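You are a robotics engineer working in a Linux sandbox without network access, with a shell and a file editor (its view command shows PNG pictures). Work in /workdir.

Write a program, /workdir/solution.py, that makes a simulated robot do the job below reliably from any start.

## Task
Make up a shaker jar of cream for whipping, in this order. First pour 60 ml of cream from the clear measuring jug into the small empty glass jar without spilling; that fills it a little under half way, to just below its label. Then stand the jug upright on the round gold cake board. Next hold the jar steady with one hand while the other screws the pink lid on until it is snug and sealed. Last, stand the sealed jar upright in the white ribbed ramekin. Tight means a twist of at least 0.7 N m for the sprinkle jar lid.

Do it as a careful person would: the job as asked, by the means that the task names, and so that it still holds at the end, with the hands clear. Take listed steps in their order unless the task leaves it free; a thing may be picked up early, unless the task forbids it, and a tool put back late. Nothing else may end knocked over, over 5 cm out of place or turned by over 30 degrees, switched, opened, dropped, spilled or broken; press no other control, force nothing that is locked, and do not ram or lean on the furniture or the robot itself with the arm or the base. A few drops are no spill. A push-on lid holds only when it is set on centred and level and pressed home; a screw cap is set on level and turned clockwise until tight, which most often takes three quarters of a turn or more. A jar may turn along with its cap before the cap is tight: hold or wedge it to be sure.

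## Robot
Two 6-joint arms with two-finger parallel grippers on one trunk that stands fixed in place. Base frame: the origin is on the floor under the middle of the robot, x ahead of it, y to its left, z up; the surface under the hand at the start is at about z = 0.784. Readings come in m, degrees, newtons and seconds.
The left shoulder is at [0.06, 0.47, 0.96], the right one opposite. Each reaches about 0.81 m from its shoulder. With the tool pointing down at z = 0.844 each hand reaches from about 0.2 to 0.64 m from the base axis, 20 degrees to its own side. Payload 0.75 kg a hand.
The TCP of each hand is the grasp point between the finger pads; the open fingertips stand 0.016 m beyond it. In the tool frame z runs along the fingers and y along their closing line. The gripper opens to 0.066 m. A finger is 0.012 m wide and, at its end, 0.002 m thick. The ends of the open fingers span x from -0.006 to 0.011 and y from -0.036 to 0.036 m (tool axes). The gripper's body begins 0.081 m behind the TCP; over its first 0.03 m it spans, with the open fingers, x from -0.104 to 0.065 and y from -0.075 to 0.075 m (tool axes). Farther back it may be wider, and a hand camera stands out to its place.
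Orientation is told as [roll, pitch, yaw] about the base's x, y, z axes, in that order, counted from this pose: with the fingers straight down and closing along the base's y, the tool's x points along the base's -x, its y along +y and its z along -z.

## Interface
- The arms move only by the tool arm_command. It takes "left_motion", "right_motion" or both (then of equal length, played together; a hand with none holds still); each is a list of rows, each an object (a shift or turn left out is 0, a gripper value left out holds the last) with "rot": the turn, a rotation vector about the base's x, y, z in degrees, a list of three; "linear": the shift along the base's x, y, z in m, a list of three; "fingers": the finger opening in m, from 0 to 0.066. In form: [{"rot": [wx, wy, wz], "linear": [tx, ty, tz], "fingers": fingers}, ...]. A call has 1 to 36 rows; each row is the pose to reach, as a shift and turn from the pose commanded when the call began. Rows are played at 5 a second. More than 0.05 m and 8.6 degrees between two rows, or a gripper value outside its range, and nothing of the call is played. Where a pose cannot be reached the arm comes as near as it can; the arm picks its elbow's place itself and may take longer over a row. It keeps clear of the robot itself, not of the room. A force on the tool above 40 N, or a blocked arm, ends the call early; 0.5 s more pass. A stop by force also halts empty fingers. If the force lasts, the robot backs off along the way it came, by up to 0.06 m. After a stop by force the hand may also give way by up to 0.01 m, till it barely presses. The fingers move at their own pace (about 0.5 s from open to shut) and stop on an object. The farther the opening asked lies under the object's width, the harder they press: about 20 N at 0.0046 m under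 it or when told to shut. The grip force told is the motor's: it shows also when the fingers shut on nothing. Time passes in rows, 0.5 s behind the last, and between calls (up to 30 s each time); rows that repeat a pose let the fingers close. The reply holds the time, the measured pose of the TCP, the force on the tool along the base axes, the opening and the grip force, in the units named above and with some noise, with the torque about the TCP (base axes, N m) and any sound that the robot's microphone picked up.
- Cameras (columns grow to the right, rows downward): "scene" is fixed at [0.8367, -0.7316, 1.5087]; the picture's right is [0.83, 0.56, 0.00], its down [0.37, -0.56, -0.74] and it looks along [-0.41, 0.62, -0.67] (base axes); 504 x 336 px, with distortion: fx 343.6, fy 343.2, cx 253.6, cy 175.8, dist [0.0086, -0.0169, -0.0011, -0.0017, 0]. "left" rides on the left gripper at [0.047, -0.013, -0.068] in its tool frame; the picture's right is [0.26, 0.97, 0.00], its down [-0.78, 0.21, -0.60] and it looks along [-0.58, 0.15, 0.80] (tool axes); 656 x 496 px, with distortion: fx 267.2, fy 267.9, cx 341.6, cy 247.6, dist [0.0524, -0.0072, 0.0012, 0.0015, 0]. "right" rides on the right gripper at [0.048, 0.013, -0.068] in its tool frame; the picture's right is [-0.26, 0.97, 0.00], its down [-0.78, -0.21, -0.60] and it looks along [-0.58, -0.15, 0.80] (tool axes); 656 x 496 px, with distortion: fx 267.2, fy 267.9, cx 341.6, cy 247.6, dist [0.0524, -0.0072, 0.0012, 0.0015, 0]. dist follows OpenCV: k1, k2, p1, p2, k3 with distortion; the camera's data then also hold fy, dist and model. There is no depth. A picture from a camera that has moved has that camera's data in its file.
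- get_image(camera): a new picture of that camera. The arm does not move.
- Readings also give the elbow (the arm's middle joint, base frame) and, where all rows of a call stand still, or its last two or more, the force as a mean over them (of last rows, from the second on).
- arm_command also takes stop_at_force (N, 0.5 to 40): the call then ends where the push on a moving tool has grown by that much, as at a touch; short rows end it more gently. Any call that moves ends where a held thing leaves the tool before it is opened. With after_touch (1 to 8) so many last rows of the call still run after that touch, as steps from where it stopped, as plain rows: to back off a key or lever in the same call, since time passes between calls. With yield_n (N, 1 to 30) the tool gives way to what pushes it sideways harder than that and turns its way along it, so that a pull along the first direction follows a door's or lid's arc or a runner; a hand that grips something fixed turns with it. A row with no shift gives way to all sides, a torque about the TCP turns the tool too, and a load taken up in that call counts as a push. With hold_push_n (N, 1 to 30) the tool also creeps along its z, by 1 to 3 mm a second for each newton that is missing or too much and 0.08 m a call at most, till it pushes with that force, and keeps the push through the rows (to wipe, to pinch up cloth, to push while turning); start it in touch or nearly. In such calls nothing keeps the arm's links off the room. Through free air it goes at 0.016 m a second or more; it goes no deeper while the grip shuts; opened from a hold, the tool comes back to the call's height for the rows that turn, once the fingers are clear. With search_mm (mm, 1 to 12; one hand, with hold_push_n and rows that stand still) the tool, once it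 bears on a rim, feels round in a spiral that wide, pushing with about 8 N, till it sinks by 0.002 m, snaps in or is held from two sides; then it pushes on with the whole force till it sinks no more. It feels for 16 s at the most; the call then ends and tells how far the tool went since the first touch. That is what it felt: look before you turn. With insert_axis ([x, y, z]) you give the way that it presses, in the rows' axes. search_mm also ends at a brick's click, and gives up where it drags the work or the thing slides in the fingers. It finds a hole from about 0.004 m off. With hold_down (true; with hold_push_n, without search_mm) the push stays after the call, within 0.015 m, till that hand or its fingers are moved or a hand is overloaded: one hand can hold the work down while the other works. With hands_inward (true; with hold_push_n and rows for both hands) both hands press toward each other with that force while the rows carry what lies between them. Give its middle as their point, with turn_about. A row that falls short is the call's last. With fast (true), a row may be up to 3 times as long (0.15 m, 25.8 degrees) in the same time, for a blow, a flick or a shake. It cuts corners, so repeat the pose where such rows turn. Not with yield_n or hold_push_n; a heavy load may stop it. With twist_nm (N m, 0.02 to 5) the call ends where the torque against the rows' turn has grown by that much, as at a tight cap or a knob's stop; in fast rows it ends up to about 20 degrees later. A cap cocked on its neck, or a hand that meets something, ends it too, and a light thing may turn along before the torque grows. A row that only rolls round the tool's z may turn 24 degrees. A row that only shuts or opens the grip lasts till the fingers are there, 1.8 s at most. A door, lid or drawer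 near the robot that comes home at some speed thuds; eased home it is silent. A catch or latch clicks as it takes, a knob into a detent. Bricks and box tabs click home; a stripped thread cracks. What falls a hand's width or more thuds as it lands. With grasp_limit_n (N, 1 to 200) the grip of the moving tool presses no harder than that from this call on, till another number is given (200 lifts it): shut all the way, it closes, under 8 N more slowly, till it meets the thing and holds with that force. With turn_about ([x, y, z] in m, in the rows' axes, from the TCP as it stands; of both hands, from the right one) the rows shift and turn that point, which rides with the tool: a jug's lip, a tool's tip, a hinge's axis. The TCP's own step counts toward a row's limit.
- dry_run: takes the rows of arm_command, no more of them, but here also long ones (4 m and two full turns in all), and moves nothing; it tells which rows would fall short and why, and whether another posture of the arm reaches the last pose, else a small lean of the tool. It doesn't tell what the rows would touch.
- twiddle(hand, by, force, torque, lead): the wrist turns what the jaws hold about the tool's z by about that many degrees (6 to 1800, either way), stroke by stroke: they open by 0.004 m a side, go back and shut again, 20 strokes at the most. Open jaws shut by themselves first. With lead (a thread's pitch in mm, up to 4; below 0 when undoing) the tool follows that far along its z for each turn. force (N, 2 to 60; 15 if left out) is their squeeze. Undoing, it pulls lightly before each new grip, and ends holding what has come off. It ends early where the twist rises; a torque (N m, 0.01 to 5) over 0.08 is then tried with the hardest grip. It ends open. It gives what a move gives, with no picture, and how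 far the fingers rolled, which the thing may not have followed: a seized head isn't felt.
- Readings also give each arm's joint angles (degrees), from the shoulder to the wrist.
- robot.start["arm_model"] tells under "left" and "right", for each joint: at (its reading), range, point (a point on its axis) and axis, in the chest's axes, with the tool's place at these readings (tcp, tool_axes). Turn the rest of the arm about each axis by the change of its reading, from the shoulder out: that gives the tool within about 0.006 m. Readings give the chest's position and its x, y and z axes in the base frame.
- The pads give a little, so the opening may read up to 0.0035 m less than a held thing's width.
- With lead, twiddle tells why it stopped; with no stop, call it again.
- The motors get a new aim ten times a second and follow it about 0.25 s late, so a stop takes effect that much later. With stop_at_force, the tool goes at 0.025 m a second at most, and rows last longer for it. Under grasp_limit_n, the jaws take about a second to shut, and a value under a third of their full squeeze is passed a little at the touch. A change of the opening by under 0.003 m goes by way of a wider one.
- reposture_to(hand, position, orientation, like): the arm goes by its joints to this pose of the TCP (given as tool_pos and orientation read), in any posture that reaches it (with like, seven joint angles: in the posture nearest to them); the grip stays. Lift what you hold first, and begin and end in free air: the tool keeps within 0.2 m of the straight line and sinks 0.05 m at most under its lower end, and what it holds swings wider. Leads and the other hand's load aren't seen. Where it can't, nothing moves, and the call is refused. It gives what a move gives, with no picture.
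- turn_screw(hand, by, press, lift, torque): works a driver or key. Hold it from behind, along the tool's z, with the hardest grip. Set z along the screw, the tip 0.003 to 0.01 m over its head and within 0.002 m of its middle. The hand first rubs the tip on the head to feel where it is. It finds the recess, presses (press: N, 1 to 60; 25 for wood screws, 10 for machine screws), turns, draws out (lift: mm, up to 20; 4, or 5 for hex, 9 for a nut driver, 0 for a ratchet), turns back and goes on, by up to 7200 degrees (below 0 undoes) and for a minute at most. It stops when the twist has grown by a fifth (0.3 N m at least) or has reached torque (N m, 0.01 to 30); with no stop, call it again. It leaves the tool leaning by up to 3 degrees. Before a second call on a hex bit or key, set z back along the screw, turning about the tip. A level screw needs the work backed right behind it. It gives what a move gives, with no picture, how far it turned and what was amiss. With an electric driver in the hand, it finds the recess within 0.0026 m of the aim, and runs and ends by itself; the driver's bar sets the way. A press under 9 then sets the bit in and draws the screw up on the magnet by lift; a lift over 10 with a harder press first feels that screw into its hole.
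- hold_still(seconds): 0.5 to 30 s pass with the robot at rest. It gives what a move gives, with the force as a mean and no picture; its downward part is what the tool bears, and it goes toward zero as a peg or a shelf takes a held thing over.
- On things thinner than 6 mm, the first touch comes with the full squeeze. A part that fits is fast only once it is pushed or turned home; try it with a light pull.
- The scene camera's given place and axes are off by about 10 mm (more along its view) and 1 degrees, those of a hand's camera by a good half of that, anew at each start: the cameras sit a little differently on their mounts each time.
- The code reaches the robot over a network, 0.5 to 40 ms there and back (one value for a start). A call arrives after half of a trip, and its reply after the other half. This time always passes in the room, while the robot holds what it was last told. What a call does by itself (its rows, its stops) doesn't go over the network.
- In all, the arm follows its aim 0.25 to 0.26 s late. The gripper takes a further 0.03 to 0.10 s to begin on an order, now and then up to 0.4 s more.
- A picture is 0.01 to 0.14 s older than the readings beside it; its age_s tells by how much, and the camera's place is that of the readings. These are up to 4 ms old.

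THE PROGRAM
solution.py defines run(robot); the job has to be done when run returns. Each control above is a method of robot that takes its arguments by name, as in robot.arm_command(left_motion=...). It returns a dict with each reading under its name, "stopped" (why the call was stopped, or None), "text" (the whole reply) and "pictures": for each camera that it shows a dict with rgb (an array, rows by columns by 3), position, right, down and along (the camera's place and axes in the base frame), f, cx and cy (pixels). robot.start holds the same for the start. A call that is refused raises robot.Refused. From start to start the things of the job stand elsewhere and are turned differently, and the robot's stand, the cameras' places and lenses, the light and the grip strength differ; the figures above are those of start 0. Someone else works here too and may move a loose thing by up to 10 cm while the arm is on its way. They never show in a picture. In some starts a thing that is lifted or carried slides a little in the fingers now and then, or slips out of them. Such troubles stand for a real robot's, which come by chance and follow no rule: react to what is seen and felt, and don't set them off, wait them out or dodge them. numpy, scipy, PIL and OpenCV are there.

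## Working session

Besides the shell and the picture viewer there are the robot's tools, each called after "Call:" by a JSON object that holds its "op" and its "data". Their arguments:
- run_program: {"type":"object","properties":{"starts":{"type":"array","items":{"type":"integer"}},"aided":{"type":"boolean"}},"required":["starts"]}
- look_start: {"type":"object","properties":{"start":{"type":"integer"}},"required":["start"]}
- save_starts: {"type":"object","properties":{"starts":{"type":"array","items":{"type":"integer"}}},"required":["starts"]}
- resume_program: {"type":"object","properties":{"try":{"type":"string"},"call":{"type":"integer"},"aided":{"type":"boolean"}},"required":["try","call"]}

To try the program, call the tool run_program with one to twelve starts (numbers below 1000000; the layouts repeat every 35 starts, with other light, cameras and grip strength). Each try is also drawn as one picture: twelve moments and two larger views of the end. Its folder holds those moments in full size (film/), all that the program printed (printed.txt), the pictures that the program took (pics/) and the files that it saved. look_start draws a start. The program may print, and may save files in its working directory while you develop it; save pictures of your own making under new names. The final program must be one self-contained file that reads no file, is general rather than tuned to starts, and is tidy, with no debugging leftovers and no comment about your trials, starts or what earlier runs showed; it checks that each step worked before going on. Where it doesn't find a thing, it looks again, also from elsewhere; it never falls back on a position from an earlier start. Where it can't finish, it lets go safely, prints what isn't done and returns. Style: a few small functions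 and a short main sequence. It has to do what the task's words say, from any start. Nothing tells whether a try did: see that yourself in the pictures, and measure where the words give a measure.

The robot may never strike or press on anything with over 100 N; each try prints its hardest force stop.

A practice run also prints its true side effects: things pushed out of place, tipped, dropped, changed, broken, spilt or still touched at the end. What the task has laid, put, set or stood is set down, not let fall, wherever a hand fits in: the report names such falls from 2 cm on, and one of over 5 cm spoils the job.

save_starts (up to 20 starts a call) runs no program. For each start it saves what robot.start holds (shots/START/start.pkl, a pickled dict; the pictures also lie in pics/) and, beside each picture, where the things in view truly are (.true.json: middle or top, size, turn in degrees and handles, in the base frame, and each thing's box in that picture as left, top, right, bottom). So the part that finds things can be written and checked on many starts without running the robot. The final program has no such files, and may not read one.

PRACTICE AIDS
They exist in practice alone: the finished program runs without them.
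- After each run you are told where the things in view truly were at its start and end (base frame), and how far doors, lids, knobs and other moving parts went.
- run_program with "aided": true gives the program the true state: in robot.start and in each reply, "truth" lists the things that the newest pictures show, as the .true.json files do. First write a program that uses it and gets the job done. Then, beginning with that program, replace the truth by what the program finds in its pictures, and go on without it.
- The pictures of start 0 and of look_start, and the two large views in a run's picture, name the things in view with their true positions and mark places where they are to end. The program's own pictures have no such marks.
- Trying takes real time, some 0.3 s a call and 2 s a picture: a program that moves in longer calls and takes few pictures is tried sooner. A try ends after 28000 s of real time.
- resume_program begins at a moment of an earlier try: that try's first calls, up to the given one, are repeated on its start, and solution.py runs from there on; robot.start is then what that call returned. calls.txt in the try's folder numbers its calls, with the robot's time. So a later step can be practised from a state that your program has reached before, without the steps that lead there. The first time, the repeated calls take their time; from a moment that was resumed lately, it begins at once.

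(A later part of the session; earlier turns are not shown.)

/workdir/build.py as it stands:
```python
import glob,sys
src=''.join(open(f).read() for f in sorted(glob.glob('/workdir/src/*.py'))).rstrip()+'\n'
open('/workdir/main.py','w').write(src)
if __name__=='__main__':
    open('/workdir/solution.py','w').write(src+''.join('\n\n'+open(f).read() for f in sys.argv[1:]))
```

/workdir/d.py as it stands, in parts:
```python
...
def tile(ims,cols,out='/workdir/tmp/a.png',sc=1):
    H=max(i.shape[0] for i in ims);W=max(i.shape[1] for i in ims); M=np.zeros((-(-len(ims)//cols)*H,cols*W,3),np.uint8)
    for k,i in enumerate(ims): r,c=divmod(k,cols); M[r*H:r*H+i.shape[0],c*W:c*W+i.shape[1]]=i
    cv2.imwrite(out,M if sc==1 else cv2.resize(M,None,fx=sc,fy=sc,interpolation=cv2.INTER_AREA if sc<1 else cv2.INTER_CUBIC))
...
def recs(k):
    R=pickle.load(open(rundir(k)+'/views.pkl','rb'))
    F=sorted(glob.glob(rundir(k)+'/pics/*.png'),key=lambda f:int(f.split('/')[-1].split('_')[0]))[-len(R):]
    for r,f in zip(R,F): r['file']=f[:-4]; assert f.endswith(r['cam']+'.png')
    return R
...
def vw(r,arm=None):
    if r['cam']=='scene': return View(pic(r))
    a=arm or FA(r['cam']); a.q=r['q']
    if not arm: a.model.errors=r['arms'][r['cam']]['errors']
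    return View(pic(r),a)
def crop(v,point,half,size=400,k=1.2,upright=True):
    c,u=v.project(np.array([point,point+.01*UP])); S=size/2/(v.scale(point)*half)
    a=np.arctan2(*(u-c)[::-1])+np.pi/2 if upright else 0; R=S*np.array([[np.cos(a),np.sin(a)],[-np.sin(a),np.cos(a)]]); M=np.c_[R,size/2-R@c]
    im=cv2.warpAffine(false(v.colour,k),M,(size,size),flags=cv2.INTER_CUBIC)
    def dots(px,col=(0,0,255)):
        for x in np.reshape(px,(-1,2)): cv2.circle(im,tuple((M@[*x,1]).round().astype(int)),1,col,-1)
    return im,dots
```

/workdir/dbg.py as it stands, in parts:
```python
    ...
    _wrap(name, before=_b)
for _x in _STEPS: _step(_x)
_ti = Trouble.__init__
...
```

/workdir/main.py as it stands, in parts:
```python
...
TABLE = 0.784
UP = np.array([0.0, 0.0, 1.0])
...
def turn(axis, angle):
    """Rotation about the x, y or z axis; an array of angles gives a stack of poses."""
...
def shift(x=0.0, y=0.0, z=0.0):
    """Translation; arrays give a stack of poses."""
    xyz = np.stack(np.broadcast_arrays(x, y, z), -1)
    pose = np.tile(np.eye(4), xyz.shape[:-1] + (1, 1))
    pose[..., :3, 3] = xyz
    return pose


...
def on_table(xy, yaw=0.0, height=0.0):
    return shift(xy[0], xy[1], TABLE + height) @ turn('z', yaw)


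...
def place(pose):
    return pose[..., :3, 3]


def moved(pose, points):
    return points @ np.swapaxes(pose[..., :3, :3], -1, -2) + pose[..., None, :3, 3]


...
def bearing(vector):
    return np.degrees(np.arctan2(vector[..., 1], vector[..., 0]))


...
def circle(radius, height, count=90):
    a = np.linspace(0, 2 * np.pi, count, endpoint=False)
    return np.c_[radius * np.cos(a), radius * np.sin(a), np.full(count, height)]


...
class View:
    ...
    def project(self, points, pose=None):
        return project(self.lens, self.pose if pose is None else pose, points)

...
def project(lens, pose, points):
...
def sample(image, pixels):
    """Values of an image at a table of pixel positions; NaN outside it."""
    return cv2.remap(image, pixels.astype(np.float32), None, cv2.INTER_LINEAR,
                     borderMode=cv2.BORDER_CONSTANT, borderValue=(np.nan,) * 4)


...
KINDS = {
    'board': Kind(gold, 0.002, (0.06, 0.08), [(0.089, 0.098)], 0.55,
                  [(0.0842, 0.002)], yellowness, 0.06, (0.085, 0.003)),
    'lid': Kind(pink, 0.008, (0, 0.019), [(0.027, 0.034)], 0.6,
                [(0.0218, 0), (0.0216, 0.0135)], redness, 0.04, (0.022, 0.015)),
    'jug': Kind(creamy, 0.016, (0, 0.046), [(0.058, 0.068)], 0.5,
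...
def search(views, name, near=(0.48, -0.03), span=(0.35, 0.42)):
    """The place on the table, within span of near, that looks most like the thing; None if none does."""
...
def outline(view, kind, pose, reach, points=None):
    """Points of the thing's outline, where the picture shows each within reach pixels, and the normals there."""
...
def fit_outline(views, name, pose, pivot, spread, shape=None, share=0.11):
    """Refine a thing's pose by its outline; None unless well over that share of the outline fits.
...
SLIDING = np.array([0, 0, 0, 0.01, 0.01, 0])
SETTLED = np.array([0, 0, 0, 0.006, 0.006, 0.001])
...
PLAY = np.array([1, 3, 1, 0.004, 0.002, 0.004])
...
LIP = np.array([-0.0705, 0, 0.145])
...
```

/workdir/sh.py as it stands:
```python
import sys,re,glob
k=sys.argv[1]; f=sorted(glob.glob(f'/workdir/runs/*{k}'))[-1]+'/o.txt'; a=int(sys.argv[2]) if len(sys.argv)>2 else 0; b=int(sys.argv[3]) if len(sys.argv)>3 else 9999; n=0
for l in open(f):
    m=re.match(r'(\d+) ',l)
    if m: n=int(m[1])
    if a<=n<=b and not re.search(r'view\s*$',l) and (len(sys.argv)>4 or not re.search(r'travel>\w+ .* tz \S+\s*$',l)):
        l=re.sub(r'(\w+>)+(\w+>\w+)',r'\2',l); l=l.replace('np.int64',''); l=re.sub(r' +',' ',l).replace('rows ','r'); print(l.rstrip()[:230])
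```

View /workdir/tmp/a.png

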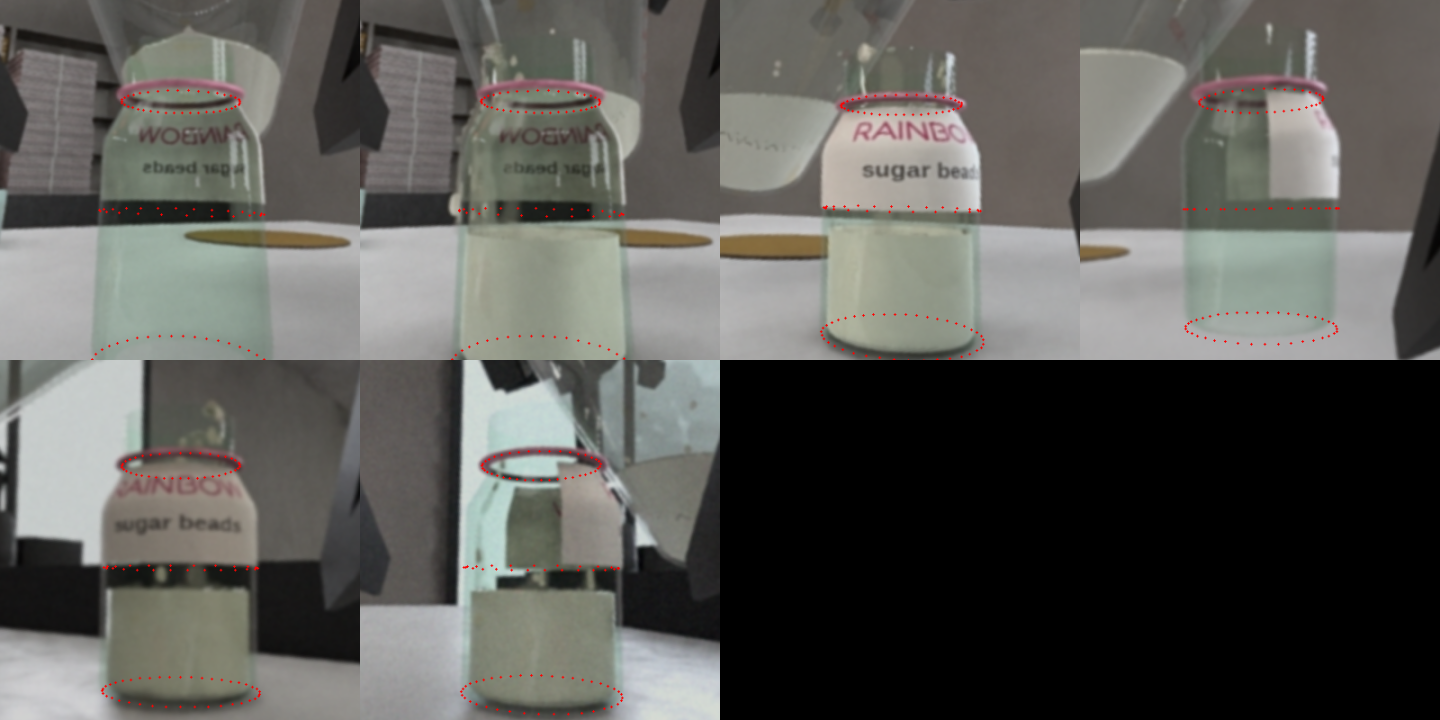

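```bash
cd /workdir && cat > t15.py <<'E'
from d import *
R=recs('019_start11'); ims=[]
for r in R[-6::2]:
    v=vw(r); print(r['truth']['jug'])
    ims.append(crop(v,np.array([.311,.086,.82]),.07,380)[0])
for r in R[-6::2]:
    ims.append(crop(vw(r),np.array([.30,-.16,.82]),.12,380)[0])
tile(ims,3)
E
python t15.py; python sh.py 019_start11 216 260 | grep -v "TRUE\|settle\|let_go\|FIT" | sed 's/ q6 .*N tz [-0-9.]*//' | cut -c1-170 | head -20
```

```text
(0.313, -0.164, 0.856, -8.0, 0)
(0.313, -0.164, 0.856, -8.0, 0)
(0.313, -0.164, 0.856, -8.0, 0)
216 301.4 l travel>jump r0 p [412. 42.7 275.8] jug(295,-26,207 y120 t137)
 PLAN jug right +1 [] [346.1 -12.8]->[ 300. -160.] turn -128 h259 r15
218 310.5 r transfer>carry r36 p [307.1 -39.5 379.2] ~jug(273.3,-83.5,317.4 y26.9 t54.9) jug(271,-86,319 y27 t55)
219 315.4 r transfer>carry r22 p [ 393.4 -161.3 355.1] ~jug(314.3,-162.7,330.1 y-7.5 t1.1) jug(312,-165,333 y-7 t1)
222 324.5 r put_down>glide r36 p [ 395.4 -161.3 140.5] ~jug(316.3,-161.7,115.5 y-8.1 t0.8) jug(313,-164,118 y-8 t2)
223 326.8 r put_down>glide r9 p [ 395.2 -161. 105.4] ~jug(315.9,-161.7,80.9 y-7.9 t0.5) jug(313,-164,83 y-8 t1)
224 329.3 r put_down>glide r10 p [ 396.9 -161.5 92.8] ~jug(317.4,-161.5,69.1 y-8.3 t0.2) jug(314,-165,72 y-8 t0)
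STEP look_around real 888s
TROUBLE the jug is not to be seen @ look_around>take_stock
STEP look_around real 951s
```

View /workdir/tmp/a.png

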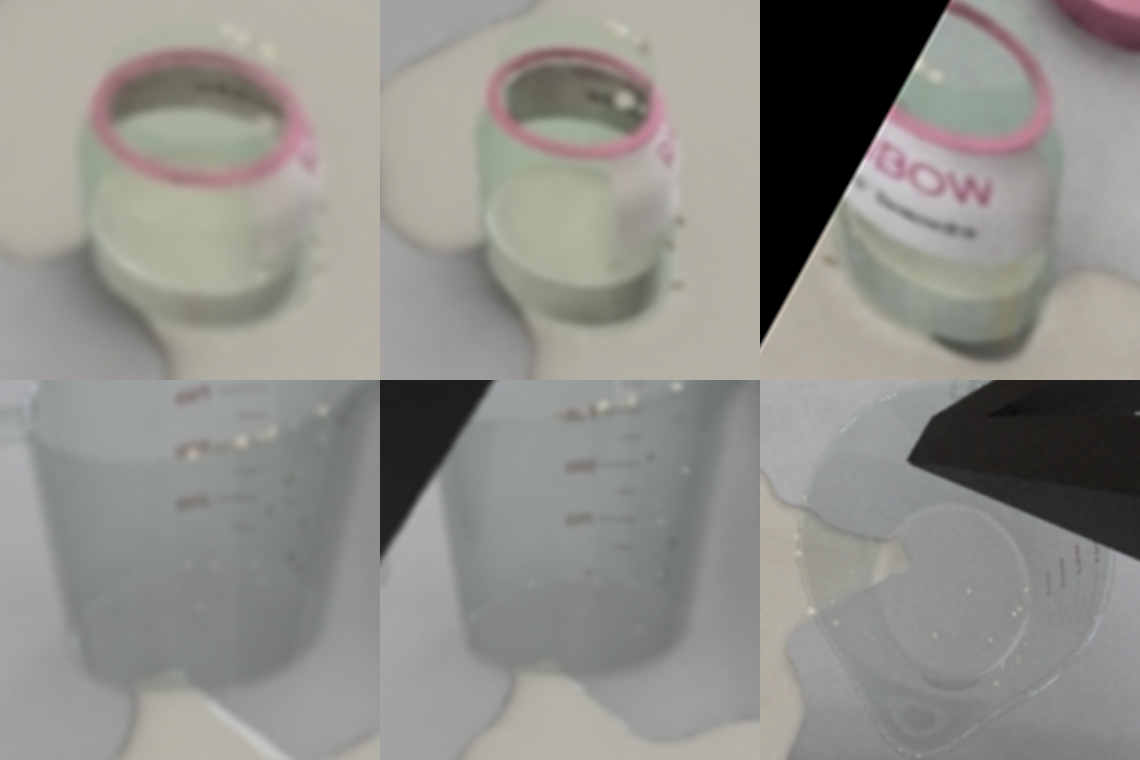

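```bash
cd /workdir && cat > t15.py <<'E'
from d import *
def prof(V,xy,r,H,far=False,span=50):
    out=[]
    for v in V:
        c=np.r_[xy,TABLE]; b=bearing(place(v.pose)-c)+(180 if far else 0)
        a=np.radians(b+np.linspace(-span,span,31)); rr=r(H) if callable(r) else r+0*H
        w=c+np.stack([rr[:,None]*np.cos(a),rr[:,None]*np.sin(a),H[:,None]+0*a],-1); px=v.project(w)
        out.append(np.where(sample(v.hidden,px)[...,None]==0,sample(v.colour,px),np.nan))
    return np.nanmedian(np.diff(np.concatenate(out,1),axis=0),1)
if __name__=='__main__':
    R=recs('019_start11'); V=[vw(r) for r in R[-24:]]
    p=on_table(search(V,'jar')); p=fit_outline(V,'jar',p,p,SLIDING); H=np.arange(-.004,.035,.0005)
    g=prof(V,place(p)[:2],.0242,H)
    for h,x in zip(H+.00025,g):
        if abs(x[0])>.008: print(round(h*1000,2),x.round(3))
E
python t15.py
```

```text
21.25 [0.01  0.    0.001]
21.75 [ 0.01  -0.     0.001]
22.25 [ 0.011 -0.     0.001]
22.75 [ 0.011 -0.     0.001]
23.25 [ 0.011 -0.     0.001]
23.75 [0.009 0.    0.001]
```

```bash
cd /workdir && cat > t16.py <<'E'
from t15 import *
def edge(V,xy,far,base,lo,hi):
    H=np.arange(lo,hi,.00025); g=prof(V,xy,lambda H:.0485+(H-base-.003)*.0669,H,far); s=-g[:,2] if far else g[:,0]
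    s=np.nan_to_num(s); s=np.maximum(s-.5*s.max(),0); return ((H[1:]-.000125)*s).sum()/s.sum()-base
def juglevel(k):
    R=recs(k); T=[r for r in R if 'tour' in r['tag']]; out=[]
    for G,base in ((T[:22],0),(T[-12:],.002)):
        ref=R[R.index(G[-1])+1] if base==0 else G[-1]
        V=[]
        for r in G: r['arms']=ref['arms']; V.append(vw(r))
        xy=place(ref['things']['jug'])[:2]; out.append([edge(V,xy,f,base,.014,.04)*1000 for f in (0,1)])
    return np.array(out)
if __name__=='__main__':
  for k in sys.argv[1:]:
    o=juglevel(k); print(k,o.ravel().round(2),'drop',(o[0]-o[1]).mean().round(2),'ml',((o[0]-o[1]).mean()*7.87).round(1))
E
sed -i 's/ref=R\[R.index(G\[-1\])+1\]/ref=next(r for r in R if r["n"]>G[-1]["n"])/' t16.py; python t16.py 019_start6 019_start27 019_start34
```

```text
019_start6 [29.31 29.87 26.02 35.5 ] drop -1.17 ml -9.2
019_start27 [29.55 30.39 17.36 30.52] drop 6.03 ml 47.5
019_start34 [28.43 29.33 21.21 28.3 ] drop 4.13 ml 32.5
```

```bash
cd /workdir && for s in 6 34; do grep -n "STEP" runs/019_start$s/o.txt | tr '\n' ' '; echo; done; python sh.py 019_start6 260 | sed -n '/STEP screw_lid/,/STEP look/p' | grep -v "TRUE\|let_go" | cut -c1-190
```

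```text
2:STEP look_around real 0s 97:STEP look_around real 199s 266:STEP look_around real 695s 288:STEP look_around real 760s 324:STEP look_around real 863s 385:STEP look_around real 1020s 502:STEP look_around real 1482s 566:STEP look_around real 1651s 
2:STEP look_around real 0s 194:STEP look_around real 496s 235:STEP look_around real 625s 345:STEP look_around real 955s 407:STEP look_around real 1121s 
```

```bash
cd /workdir && sed -i 's/^for _x in _STEPS: _step(_x)/for _x in _STEPS: _step(_x)\nSTEPS = tuple((w, globals()[f.__name__], d) for w, f, d in STEPS)/' dbg.py && sed -i 's/s=-g\[:,2\] if far else g\[:,0\]/s=(g[:,2] if base else -g[:,2]) if far else g[:,0]/' t16.py && python t16.py 019_start6 019_start27 019_start34; sed -n 397,502p runs/019_start6/o.txt | grep -v "TRUE\|let_go\|view *$\|travel>.*tz \S* *$" | sed -E 's/(\w+>)+(\w+>\w+)/\2/; s/ +/ /g; s/rows /r/' | cut -c1-170
```

```text
019_start6 [29.31 29.87 26.02 24.6 ] drop 4.29 ml 33.7
019_start27 [29.55 30.39 17.36 25.66] drop 8.46 ml 66.6
019_start34 [28.43 29.33 21.21 19.48] drop 8.53 ml 67.2
 FIT board (389, 389) [ 0. 0. 0. -1. -3.7 0. ] ~board(530.1,-130.8,0.0 y0.0 t0.0)
 FIT ramekin (511, 535) [0. 0. 0. 1.1 1.1 0. ] ~ramekin(564.2,100.7,23.0 y0.0 t0.0)
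 FIT jug (287, 438) [ 0. 0. 0. -2.6 -1.1 0. ] ~jug(543.2,-134.3,74.5 y0.0 t0.0)
 FIT jar (536, 536) [0. 0. 0. 0.5 0.4 0. ] ~jar(342.8,70.6,46.5 y0.0 t0.0)
 FIT lid (512, 515) [0. 0. 0. 1. 1.2 0. ] ~lid(421.7,200.2,7.5 y0.0 t0.0)
 STOCK ~board(530.1,-130.8,0.0 y0.0 t0.0) ~ramekin(564.2,100.7,23.0 y0.0 t0.0) ~jug(541.3,-141.5,74.5 y-29.5 t0.0) ~jar(342.8,70.6,46.5 y0.0 t0.0) ~lid(421.7,200.2,7.5 y0
346 474.2 r grasp>set_fingers r2 p [ 364.2 -468.3 391. ] q6 0 gap 65.8 0N tz -0.06 
 FIT jar (82, 90) [ 0. 0. 0. -0.1 -0.4 0.1] ~jar(342.7,70.2,46.6 y0.0 t0.0)
353 487.9 r grasp>glide r6 p [342.6 34.9 60.4] q6 28 gap 65.8 0N tz -0.11 
 FIT jar (78, 126) [ 0. 0. 0. 0.1 -0.3 0.5] ~jar(342.9,70.3,47.0 y0.0 t0.0)
358 492.4 r grasp>glide r9 p [343.3 67. 54.2] q6 30 gap 65.8 0N tz 0.02 
359 493.6 r grasp>set_fingers r2 p [343. 67.2 54.3] q6 30 gap 49.9 23N tz 0.07 jar(337,73,46 y-134 t0) 
 FIT jar (75, 112) [ 0. 0. 0. 3.1 -0.1 0.2] ~jar(345.9,70.5,46.7 y0.0 t0.0)
 PLAN lid left +1 ['LID0'] [421.7 200.2]->[342.8 70.6] turn 153 h112 r16
364 496.7 l grasp>set_fingers r2 p [390.3 119.8 179.7] q6 -62 gap 65.5 0N tz -0.05 
 FIT lid (89, 92) [ 0. 0. 0. -0.2 0.5 0.1] ~lid(421.5,200.6,7.6 y0.0 t0.0)
370 506.4 l grasp>glide r6 p [422.1 199.6 51.8] q6 12 gap 65.5 0N tz -0.02 
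 FIT lid (92, 92) [ 0. 0. 0. -0.2 0.2 0.2] ~lid(421.5,200.3,7.7 y0.0 t0.0)
373 509.9 l grasp>glide r9 p [421.7 200.1 18.3] q6 12 gap 65.5 0N tz -0.04 
374 511.0 l grasp>set_fingers r2 p [422.2 199.4 18.4] q6 12 gap 42.7 23N tz 0.00 
375 513.2 l pick_up>glide r8 p [422.7 198.8 37.3] q6 12 gap 42.7 23N tz -0.02 ~lid(422.7,198.8,26.8 y-44.8 t0.1) lid(415,202,26 y-88 t0) 
376 514.5 l pick_up>settle r4 p [422.6 199.5 36.7] q6 12 gap 42.7 23N tz -0.07 ~lid(422.6,199.5,26.2 y-45.2 t0.1) lid(415,203,26 y-89 t0) 
377 515.5 views_of>view lid(414,203,26 y-89 t0) 
 FIT lid (76, 76) [ 0.2 -0.4 -0. 0.4 -0.1 -0. ] ~lid(422.2,199.7,26.1 y-45.2 t0.5)
 PLAN lid left +1 ['LID0'] [421.7 200.2]->[342.8 70.6] turn 153 h112 r16
379 523.4 l set_lid_on>carry r36 p [378.1 130.4 128.8] q6 -80 gap 42.7 23N tz 0.00 ~lid(377.8,130.2,118.3 y37.2 t0.1) lid(370,132,118 y-6 t1) 
380 529.3 l set_lid_on>carry r27 p [342. 71.4 128.4] q6 -158 gap 42.7 23N tz -0.03 ~lid(342.1,71.0,117.9 y108.0 t0.3) lid(335,73,117 y64 t1) 
381 530.6 l set_lid_on>settle r4 p [343.5 69.7 130.8] q6 -159 gap 42.7 23N tz 0.01 ~lid(343.7,69.2,120.4 y108.1 t0.4) lid(337,71,120 y64 t1) 
382 532.0 l set_lid_on>settle r4 p [342.6 72. 130.1] q6 -159 gap 42.7 23N tz 0.00 ~lid(342.8,71.7,119.6 y108.1 t0.3) lid(336,74,119 y64 t0) 
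383 533.3 l set_lid_on>settle r4 p [341.9 70. 130. ] q6 -159 gap 42.7 23N tz 0.02 ~lid(342.0,69.6,119.5 y108.2 t0.3) lid(335,72,119 y65 t1) 
384 534.7 l set_lid_on>settle r4 p [341.9 71.7 129.7] q6 -159 gap 42.7 24N tz 0.01 ~lid(342.1,71.3,119.2 y108.1 t0.2) lid(335,73,119 y64 t0) 
 FIT lid (73, 102) [0. 0.1 0. 1.5 0.7 0.5] ~lid(341.9,69.6,118.7 y108.1 t0.1)
 FIT jar (36, 75) [ 0. 0. 0. -2.9 -2.6 -1.4] ~jar(343.0,67.9,45.3 y0.0 t0.0)
389 538.9 l set_lid_on>glide r7 p [341.3 70.7 116.1] q6 -159 gap 42.7 23N tz -0.03 ~lid(341.2,68.7,105.2 y108.0 t0.4) lid(335,73,105 y64 t1) 
390 540.2 l set_lid_on>settle r4 p [343.9 69.6 117.2] q6 -159 gap 42.7 23N tz -0.05 ~lid(343.9,67.5,106.3 y108.0 t0.3) lid(337,71,106 y64 t0) 
391 541.6 l set_lid_on>settle r4 p [343.6 69.7 117.6] q6 -159 gap 42.7 23N tz -0.04 ~lid(343.6,67.6,106.7 y108.0 t0.2) lid(337,72,107 y64 t0) 
392 542.9 l set_lid_on>settle r4 p [341.8 70.8 118. ] q6 -159 gap 42.7 23N tz 0.02 ~lid(341.7,68.7,107.0 y108.1 t0.4) lid(335,73,107 y64 t1) 
393 544.3 l set_lid_on>settle r4 p [343.1 69.7 118. ] q6 -159 gap 42.7 23N tz -0.04 ~lid(343.1,67.6,107.1 y108.2 t0.2) lid(337,71,107 y64 t0) 
394 547.0 l set_lid_on>glide r11 p [343.6 68.8 104.8] q6 -159 gap 42.7 23N tz -0.03 ~lid(343.7,66.6,93.8 y108.0 t0.9) lid(337,71,94 y63 t12) 
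395 549.5 l screw_lid>twist r10 p [342.9 68.9 105.2] q6 -80 gap 42.7 22N tz 0.14 jar(337,72,46 y-134 t0) lid(336,71,95 y-16 t13) 
396 550.7 l regrip>set_fingers r2 p [343.6 67.7 105.1] q6 -79 gap 59.8 0N tz -0.05 lid(337,72,92 y-15 t0) 
397 554.6 l regrip>glide r17 p [342.2 67.5 101.4] q6 -159 gap 59.8 0N tz 0.02 
398 556.0 l regrip>settle r4 p [342.5 68.9 100.9] q6 -159 gap 59.8 0N tz -0.02 jar(337,73,46 y-134 t0) 
399 557.6 l regrip>set_fingers r2 p [343.6 69.4 100.8] q6 -159 gap 42.7 23N tz -0.02 
400 560.2 l screw_lid>twist r10 p [343.1 69.8 100.9] q6 -80 gap 42.7 24N tz 0.07 jar(337,73,47 y-134 t1) lid(337,73,92 y-94 t0) 
401 561.3 l regrip>set_fingers r2 p [342.4 69.1 101. ] q6 -79 gap 59.5 0N tz 0.03 lid(337,73,92 y-94 t1) 
402 565.2 l regrip>glide r17 p [342.5 68.7 101.5] q6 -159 gap 59.5 0N tz 0.06 jar(337,73,47 y-134 t0) lid(337,73,91 y-94 t0) 
403 566.6 l regrip>settle r4 p [343.6 68.5 101.7] q6 -159 gap 59.5 0N tz 0.03 lid(337,72,91 y-94 t0) 
404 567.9 l regrip>settle r4 p [341.8 70.3 99.4] q6 -159 gap 59.5 0N tz -0.03 
405 569.3 l regrip>settle r4 p [343.6 68.9 101.1] q6 -159 gap 59.5 0N tz 0.00 
406 570.6 l regrip>settle r4 p [342.7 70.5 101.1] q6 -159 gap 59.5 0N tz 0.05 jar(337,73,46 y-134 t0) 
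407 572.3 l regrip>set_fingers r2 p [343.2 70.6 101.1] q6 -159 gap 42.7 23N tz -0.02 jar(337,73,46 y-134 t1) lid(337,72,91 y-94 t1) 
408 574.8 l screw_lid>twist r10 p [343.4 70.9 100.7] q6 -80 gap 42.7 22N tz 0.07 jar(336,73,47 y-134 t0) lid(336,73,91 y-173 t0) 
409 576.0 l regrip>set_fingers r2 p [343.4 70.9 100.7] q6 -79 gap 59.5 0N tz 0.00 lid(336,73,91 y-174 t0) 
410 579.9 l regrip>glide r17 p [343.8 69.7 100.9] q6 -159 gap 59.5 0N tz 0.00 
411 581.2 l regrip>settle r4 p [343.7 71.2 99.7] q6 -158 gap 59.5 0N tz -0.05 
412 582.9 l regrip>set_fingers r2 p [343.4 70.9 99.9] q6 -159 gap 42.5 23N tz -0.04 jar(337,73,47 y-134 t0) lid(337,73,91 y-174 t0) 
413 585.5 l screw_lid>twist r10 p [343.2 71.3 100. ] q6 -79 gap 42.5 23N tz 0.11 jar(336,74,48 y-134 t0) lid(336,73,91 y107 t0) 
414 586.7 l regrip>set_fingers r2 p [343.2 71.2 100. ] q6 -79 gap 60.5 0N tz 0.04 
415 590.6 l regrip>glide r17 p [342.7 70.5 100.4] q6 -159 gap 60.5 0N tz -0.04 jar(336,73,47 y-134 t0) lid(336,73,90 y107 t0) 
416 591.8 l regrip>set_fingers r2 p [342.7 70.5 100.4] q6 -159 gap 42.5 23N tz 0.00 
417 593.3 l screw_lid>twist r10 p [342.7 70.6 100.4] q6 -135 gap 42.5 23N tz -0.47 lid(336,73,90 y83 t0) stopped in row 4 (left hand): the torque grew by the amount asked
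418 594.4 l regrip>set_fingers r2 p [343.3 69.9 100.5] q6 -137 gap 60.5 0N tz -0.04 
419 596.4 l regrip>glide r7 p [343.4 70. 102.3] q6 -161 gap 60.5 0N tz -0.08 
420 597.7 l regrip>settle r4 p [343.2 69.9 101.1] q6 -160 gap 60.5 0N tz -0.01 
421 599.2 l regrip>settle r4 p [343.1 70.4 101.4] q6 -159 gap 60.5 0N tz -0.03 
422 600.8 l regrip>set_fingers r2 p [343.1 70.1 101.6] q6 -159 gap 42.5 23N tz 0.07 jar(337,73,47 y-134 t0) 
423 603.9 l screw_lid>twist r6 p [342.9 67.6 103. ] q6 -113 gap 42.5 23N tz 0.59 jar(334,65,49 y-171 t7) lid(336,70,91 y38 t7) 
424 605.1 l regrip>set_fingers r2 p [342.3 69.5 103.4] q6 -111 gap 60.5 0N tz -0.01 jar(335,64,48 y-171 t7) lid(336,69,90 y39 t7) 
425 607.8 l regrip>glide r11 p [343.6 65.3 107. ] q6 -160 gap 60.5 0N tz -0.02 
426 609.1 l regrip>settle r4 p [341.6 67.1 103.3] q6 -159 gap 60.5 0N tz 0.01 
427 610.5 l regrip>settle r4 p [341.8 69.5 100. ] q6 -159 gap 60.5 0N tz -0.01 
428 611.9 l regrip>settle r4 p [342.7 68.7 101.6] q6 -159 gap 60.5 0N tz -0.01 
429 613.3 l regrip>settle r4 p [344.1 67.5 98.6] q6 -159 gap 60.5 0N tz -0.02 
430 614.9 l regrip>set_fingers r2 p [343.5 66.7 98.9] q6 -159 gap 43.2 23N tz 0.02 jar(336,64,48 y-171 t7) lid(337,68,90 y38 t7) 
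431 616.5 l screw_lid>twist r6 p [345.3 66.6 99.9] q6 -140 gap 42.7 22N tz -0.44 jar(338,59,48 y-177 t7) lid(339,65,91 y32 t7) stopped in row 4 (left hand): the torque gr
STEP look_around real 1482s
```

```bash
cd /workdir && cat > sc.sh <<'E'
# screwing digest
awk '/set_lid_on>carry/{p=1} /STEP look/{p=0} p' runs/$1/o.txt | grep "FIT\|twist\|set_lid_on>glide\|TROUB\|stopped\|tighten" | grep -v "regrip>" | sed -E 's/(\w+>)+(\w+)/\2/; s/ +/ /g; s/rows /r/; s/stopped in row ([0-9]+).*torque grew.*/STOP\1/' | cut -c1-${2:-170}
E
for s in 27 34; do bash sc.sh 019_start$s; echo; done; python sh.py 019_start27 | grep -B7 -A5 "TROUBLE stopped" | cut -c1-200;  python sh.py 019_start27 | grep -B2 "TROUBLE the jar" | cut -c1-200
```

```text
 FIT lid (79, 92) [-0.4 -2.4 -0. -0.8 -0.1 1.7] ~lid(323.9,81.0,117.9 y92.9 t2.3)
 FIT jar (28, 70) [ 0. 0. 0. -1.7 2.2 1.1] NONE
TROUBLE the jar is not where it was @ confirm
 FIT lid (61, 87) [-0.6 -2.2 -0. -0.7 0.2 2.1] ~lid(324.1,81.8,118.1 y93.1 t2.2)
 FIT jar (29, 66) [ 0. 0. 0. -3.1 -0.1 0.6] NONE
TROUBLE the jar is not where it was @ confirm
372 498.7 r swing r12 p [313.1 17.7 212.3] q6 9 gap 65.9 0N tz -0.05 lid(323,76,127 y-90 t1) stopped in row 10 (right hand): the force on the tool passed its limit at 40 
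TROUBLE stopped in row 10 (right hand): the force on the tool passed its limit at 40 N (the readings are from after the stop) (hand on the other arm); the commanded pose 
 FIT lid (72, 93) [-0.4 -2.3 -0. -1.3 -0.1 2.6] ~lid(321.9,82.2,117.8 y92.9 t2.4)
 FIT jar (30, 73) [ 0. 0. 0. -0.3 1.9 1. ] ~jar(322.8,83.2,48.4 y0.0 t0.0)
514 699.4 l glide r6 p [325.3 80.7 119.9] q6 -145 gap 42.9 29N tz -0.01 ~lid(324.8,81.0,107.7 y92.9 t0.2) lid(322,77,109 y-124 t3) 
519 707.5 l glide r11 p [322.8 83.1 102.5] q6 -144 gap 42.9 29N tz -0.02 ~lid(322.2,83.3,90.3 y92.8 t0.6) jar(320,78,46 y125 t1) lid(320,79,92 y-123 t1) 
520 710.4 l twist r10 p [321.9 84.3 102. ] q6 -65 gap 42.9 29N tz 0.08 jar(320,78,47 y126 t2) lid(319,80,91 y158 t2) 
526 722.3 l twist r10 p [322.6 84.2 101. ] q6 -67 gap 42.5 29N tz 0.09 jar(318,80,48 y125 t1) lid(319,80,92 y78 t1) 
530 731.0 l twist r10 p [322.5 83.7 100.8] q6 -66 gap 42.9 29N tz 0.13 jar(318,80,48 y125 t1) lid(319,80,91 y-1 t1) 
535 740.1 l twist r10 p [322.2 83.3 101.2] q6 -121 gap 42.9 29N tz -0.38 jar(319,79,48 y123 t1) lid(319,79,91 y-26 t1) STOP4
542 750.4 l twist r6 p [324.4 83.4 100.8] q6 -126 gap 42.9 29N tz -0.48 jar(320,79,48 y114 t2) lid(321,80,90 y-45 t2) STOP4

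 FIT lid (86, 107) [ 0.1 -0.7 0. -0.1 0.4 1.3] ~lid(397.3,24.7,117.3 y47.9 t0.5)
 FIT jar (33, 80) [ 0. 0. 0. 2.8 -2.7 0.9] ~jar(399.4,21.9,48.7 y0.0 t0.0)
260 338.4 l glide r6 p [400. 21.5 114.8] q6 -101 gap 42.6 34N tz 0.03 ~lid(399.7,20.8,104.6 y47.9 t0.1) lid(397,26,104 y-117 t1) 
265 346.4 l glide r10 p [398.9 23.8 102.3] q6 -101 gap 42.6 33N tz 0.03 ~lid(398.7,23.0,92.1 y47.9 t0.4) jar(395,27,46 y-94 t1) lid(396,28,92 y-117 t1) 
266 348.9 l twist r10 p [399.9 23.7 101.9] q6 -22 gap 42.6 33N tz 0.08 jar(396,27,47 y-94 t2) lid(397,28,91 y164 t2) 
272 360.7 l twist r10 p [399.4 23.2 101.5] q6 -22 gap 42.6 34N tz -0.01 jar(396,28,48 y-94 t1) lid(397,28,92 y84 t1) 
280 374.9 l twist r10 p [399. 23.8 100. ] q6 -22 gap 42.6 32N tz 0.07 jar(396,29,50 y-94 t1) lid(397,28,93 y4 t2) 
288 388.7 l twist r10 p [397.4 22.2 100.7] q6 -75 gap 42.1 33N tz -0.57 jar(394,26,49 y-101 t2) lid(395,27,92 y-23 t2) STOP4
294 398.5 l twist r6 p [394.1 17.7 102.4] q6 -70 gap 42.3 33N tz -0.57 jar(389,21,50 y-123 t3) lid(391,22,93 y-56 t3) STOP5

365 490.6 l set_lid_on>settle r4 p [324.6 80.5 128.5] q6 -146 gap 42.1 29N tz -0.02 ~lid(324.2,81.0,119.9 y93.0 t0.1)
 FIT lid (61, 87) [-0.6 -2.2 -0. -0.7 0.2 2.1] ~lid(324.1,81.8,118.1 y93.1 t2.2)
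 FIT jar (29, 66) [ 0. 0. 0. -3.1 -0.1 0.6] NONE
TROUBLE the jar is not where it was @ set_lid_on>confirm
370 493.9 r let_go>set_fingers r2 p [322. 78. 54.6] q6 10 gap 65.9 0N tz -0.10 jar(320,77,46 y125 t0) lid(322,78,119 y-90 t0)
371 496.2 r let_go>glide r9 p [303.3 13.9 70.3] q6 8 gap 65.9 0N tz -0.16 lid(322,77,120 y-90 t0)
372 498.7 r travel>swing r12 p [313.1 17.7 212.3] q6 9 gap 65.9 0N tz -0.05 lid(323,76,127 y-90 t1) stopped in row 10 (right hand): the force on the tool passed its limit at 40 N (the readings are fro
TROUBLE stopped in row 10 (right hand): the force on the tool passed its limit at 40 N (the readings are from after the stop) (hand on the other arm); the commanded pose is now the measured one @ trav
STEP look_around real 1167s
 FIT board (478, 478) [ 0. 0. 0. -0.9 -3.9 0. ] ~board(699.7,-169.9,0.0 y0.0 t0.0)
 FIT ramekin (476, 487) [0. 0. 0. 1.5 1.1 0. ] ~ramekin(605.3,161.1,23.0 y0.0 t0.0)
 FIT jug (262, 461) [ 0. 0. 0. -2.1 -4.2 0. ] ~jug(711.4,-165.0,74.5 y0.0 t0.0)
 FIT jar (443, 453) [0. 0. 0. 0.3 0.4 0. ] ~jar(322.5,81.1,46.5 y0.0 t0.0)
 FIT lid (79, 92) [-0.4 -2.4 -0. -0.8 -0.1 1.7] ~lid(323.9,81.0,117.9 y92.9 t2.3)
 FIT jar (28, 70) [ 0. 0. 0. -1.7 2.2 1.1] NONE
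TROUBLE the jar is not where it was @ set_lid_on>confirm
--
 FIT lid (61, 87) [-0.6 -2.2 -0. -0.7 0.2 2.1] ~lid(324.1,81.8,118.1 y93.1 t2.2)
 FIT jar (29, 66) [ 0. 0. 0. -3.1 -0.1 0.6] NONE
TROUBLE the jar is not where it was @ set_lid_on>confirm
```

```bash
cd /workdir && cat > t14.py <<'E'
from d import *
ims=[]
for k in sys.argv[1:]:
    R=recs(k); L=[r for r in R if r['tag'].endswith('set_lid_on>views_of')][-4:]
    for r in L:
        v=vw(r); jar=L[0]['things']['jar']; a=r['arms']['left']
        im,dots=crop(v,place(jar)+.09*UP,.05,350)
        pose=fit_outline([v],'jar',jar,jar,SETTLED); l=fit_outline.last; print(k,r['n'],r['cam'],'jar',l[:2],l[2][3:]*1000,end=' ')
        dots(v.project(moved(jar,circle(.0204,.0755,40))),(0,0,255)); dots(outline(v,KINDS['jar'],jar,10)[1],(0,255,0))
        if a['load']:
            p=a['pose']@np.linalg.inv(a['grip']); dots(v.project(moved(p,KINDS['lid'].points[::3])),(255,0,0)); q=fit_outline([v],'lid',p,a['pose'],PLAY); l=fit_outline.last; print('lid',l[:2],None if q is None else (place(q)-place(p))*1000,end='')
        print(); ims.append(im)
tile(ims,4)
E
python t14.py 019_start6 019_start27 019_start34
```

```text
019_start6 361 left jar (75, 83) [ 1.291 -0.379  0.123] 
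019_start6 363 right jar (32, 32) [ 0.05  -0.488  0.217] 
019_start6 386 right jar (29, 29) [-0.519 -0.701  0.197] lid (32, 37) [-1.149  0.327 -0.548]
019_start6 388 left jar (18, 45) [0.351 0.449 0.113] lid (64, 69) [-0.12  -1.834 -0.307]
019_start27 483 left jar (75, 86) [0.202 0.737 0.243] 
019_start27 485 right jar (25, 29) [-0.414 -0.09  -0.127] 
019_start27 511 right jar (16, 24) [-0.769  0.9   -0.16 ] lid (24, 27) [-0.349  0.816 -3.028]
019_start27 513 left jar (17, 47) [-1.289  3.015  0.152] lid (62, 64) [-0.154  0.168 -0.336]
019_start34 234 left jar (71, 80) [-0.315 -0.072  0.002] 
019_start34 236 right jar (31, 33) [-2.327 -0.933 -0.289] 
019_start34 257 right jar (29, 33) [-1.854 -1.323 -0.284] lid (34, 36) [-0.105  1.426 -1.541]
019_start34 259 left jar (22, 49) [ 3.316 -1.386  0.19 ] lid (67, 72) [-0.468  0.062 -0.652]
```

View /workdir/tmp/a.png

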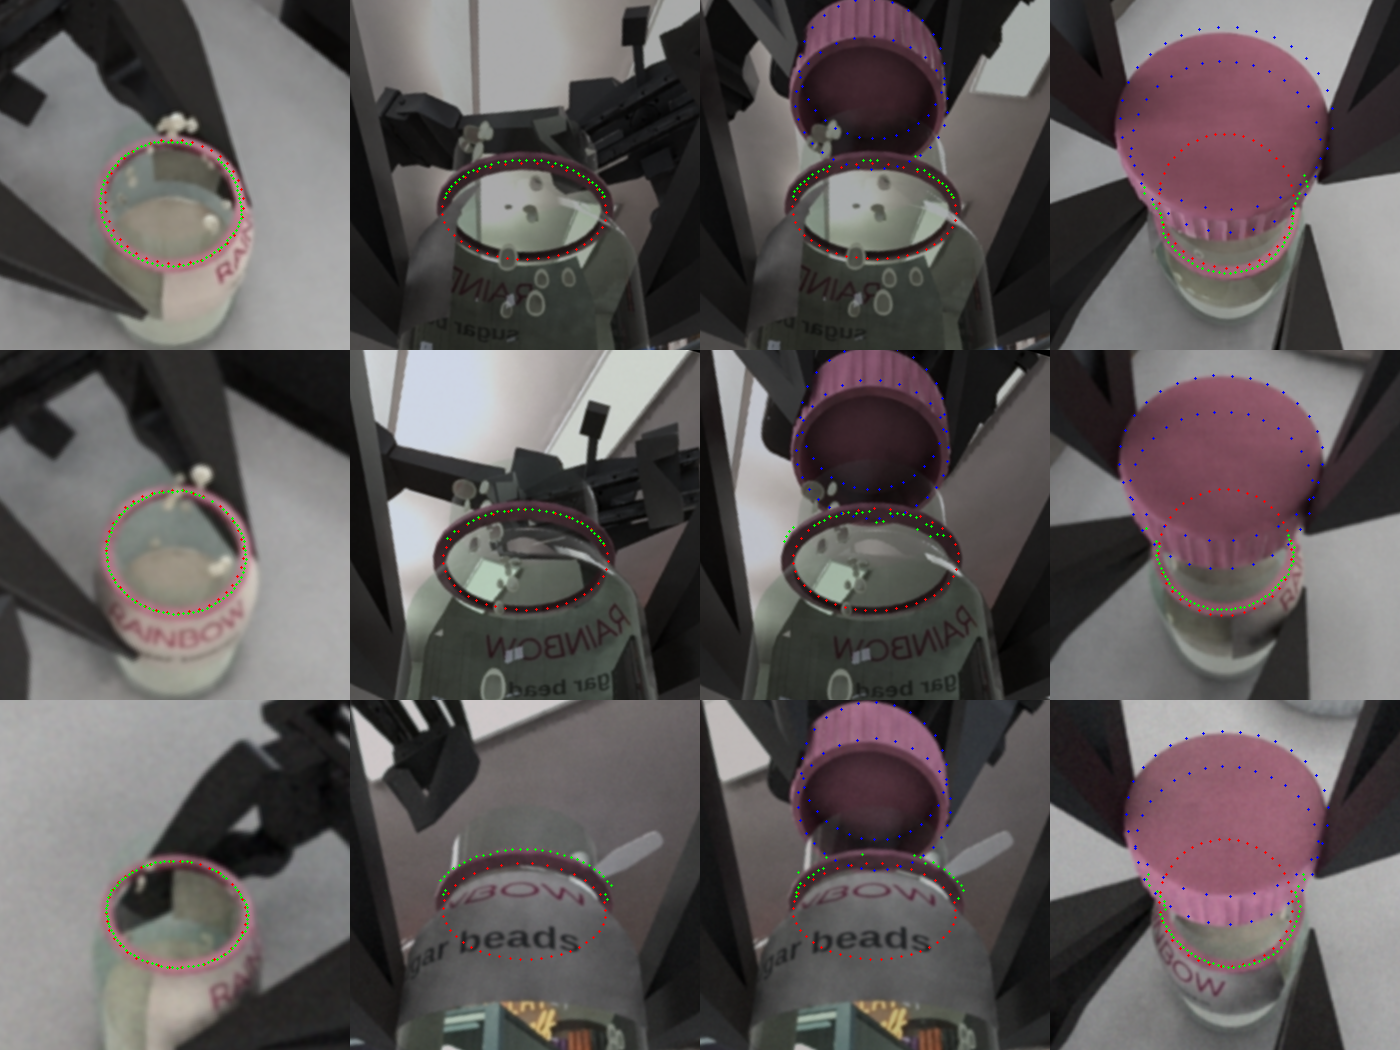

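```bash
cd /workdir && cat > t14.py <<'E'
from d import *
ims=[]
for k in sys.argv[1:]:
    R=recs(k); L=[r for r in R if 'fill' in r['tag']]
    for r in [x for x in R if x['tag'].endswith('set_lid_on>views_of')][-1:]: print(k,r['truth']['lid'],r['truth']['jar'],place(r['arms']['left']['pose']))
    for r in (L[-11],L[-8],L[-3]):
        v=vw(r); jar=r['things']['jar']; a=r['arms']['right']; p=a['pose']@np.linalg.inv(a['grip'])
        im,dots=crop(v,place(jar)+.095*UP,.04,300)
        dots(v.project(moved(jar,circle(.0175,.093,30))),(0,0,255)); dots(v.project(moved(p,np.array([LIP,LIP+(.001,0,0),LIP+(0.003,0,-.01),LIP+(0.006,0,-.02)]))),(0,255,0))
        ims.append(im)
    h=turn('z',bearing(-p[:2,0]))[:3,:3]; t=r['truth']['jug']; tp=shift(*t[:3])@turn('z',t[3])@turn('y',-t[4])@shift(-.0147,0,-.0725)
    print('  believed lip fwd/left/up',(place(p@shift(*LIP))-place(jar))@h*1000,'true',(place(tp@shift(*LIP))-np.r_[r['truth']['jar'][:2],TABLE])@h*1000,'tilt',np.degrees(np.arccos(p[2,2])).round(1),t[4],'yaw',bearing(p[:2,0]).round(1),t[3])
tile([ims[i*3+j] for j in range(3) for i in range(len(ims)//3)],len(ims)//3)
E
python t14.py 019_start0 019_start6 019_start27 019_start34
```

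```text
  believed lip fwd/left/up [ -3.129   0.484 103.849] true [ -0.522  -2.303 104.441] tilt 68.8 69 yaw -39.8 -41.0
019_start6 (0.335, 0.073, 0.903, 64.0, 0) (0.337, 0.073, 0.83, -134.0, 0) [0.342 0.072 0.914]
  believed lip fwd/left/up [  0.801   0.972 105.094] true [  2.301  -1.675 106.441] tilt 70.2 69 yaw -29.3 -31.0
019_start27 (0.319, 0.078, 0.903, -124.0, 1) (0.32, 0.078, 0.83, 125.0, 0) [0.323 0.081 0.914]
  believed lip fwd/left/up [ -2.989   0.346 104.91 ] true [ -0.635   0.287 105.441] tilt 69.5 69 yaw -49.9 -51.0
019_start34 (0.395, 0.03, 0.901, -117.0, 1) (0.395, 0.028, 0.83, -94.0, 0) [0.398 0.025 0.912]
  believed lip fwd/left/up [ -0.596  -0.131 106.128] true [  0.154  -8.103 107.441] tilt 68.5 69 yaw -160.3 -165.0
```

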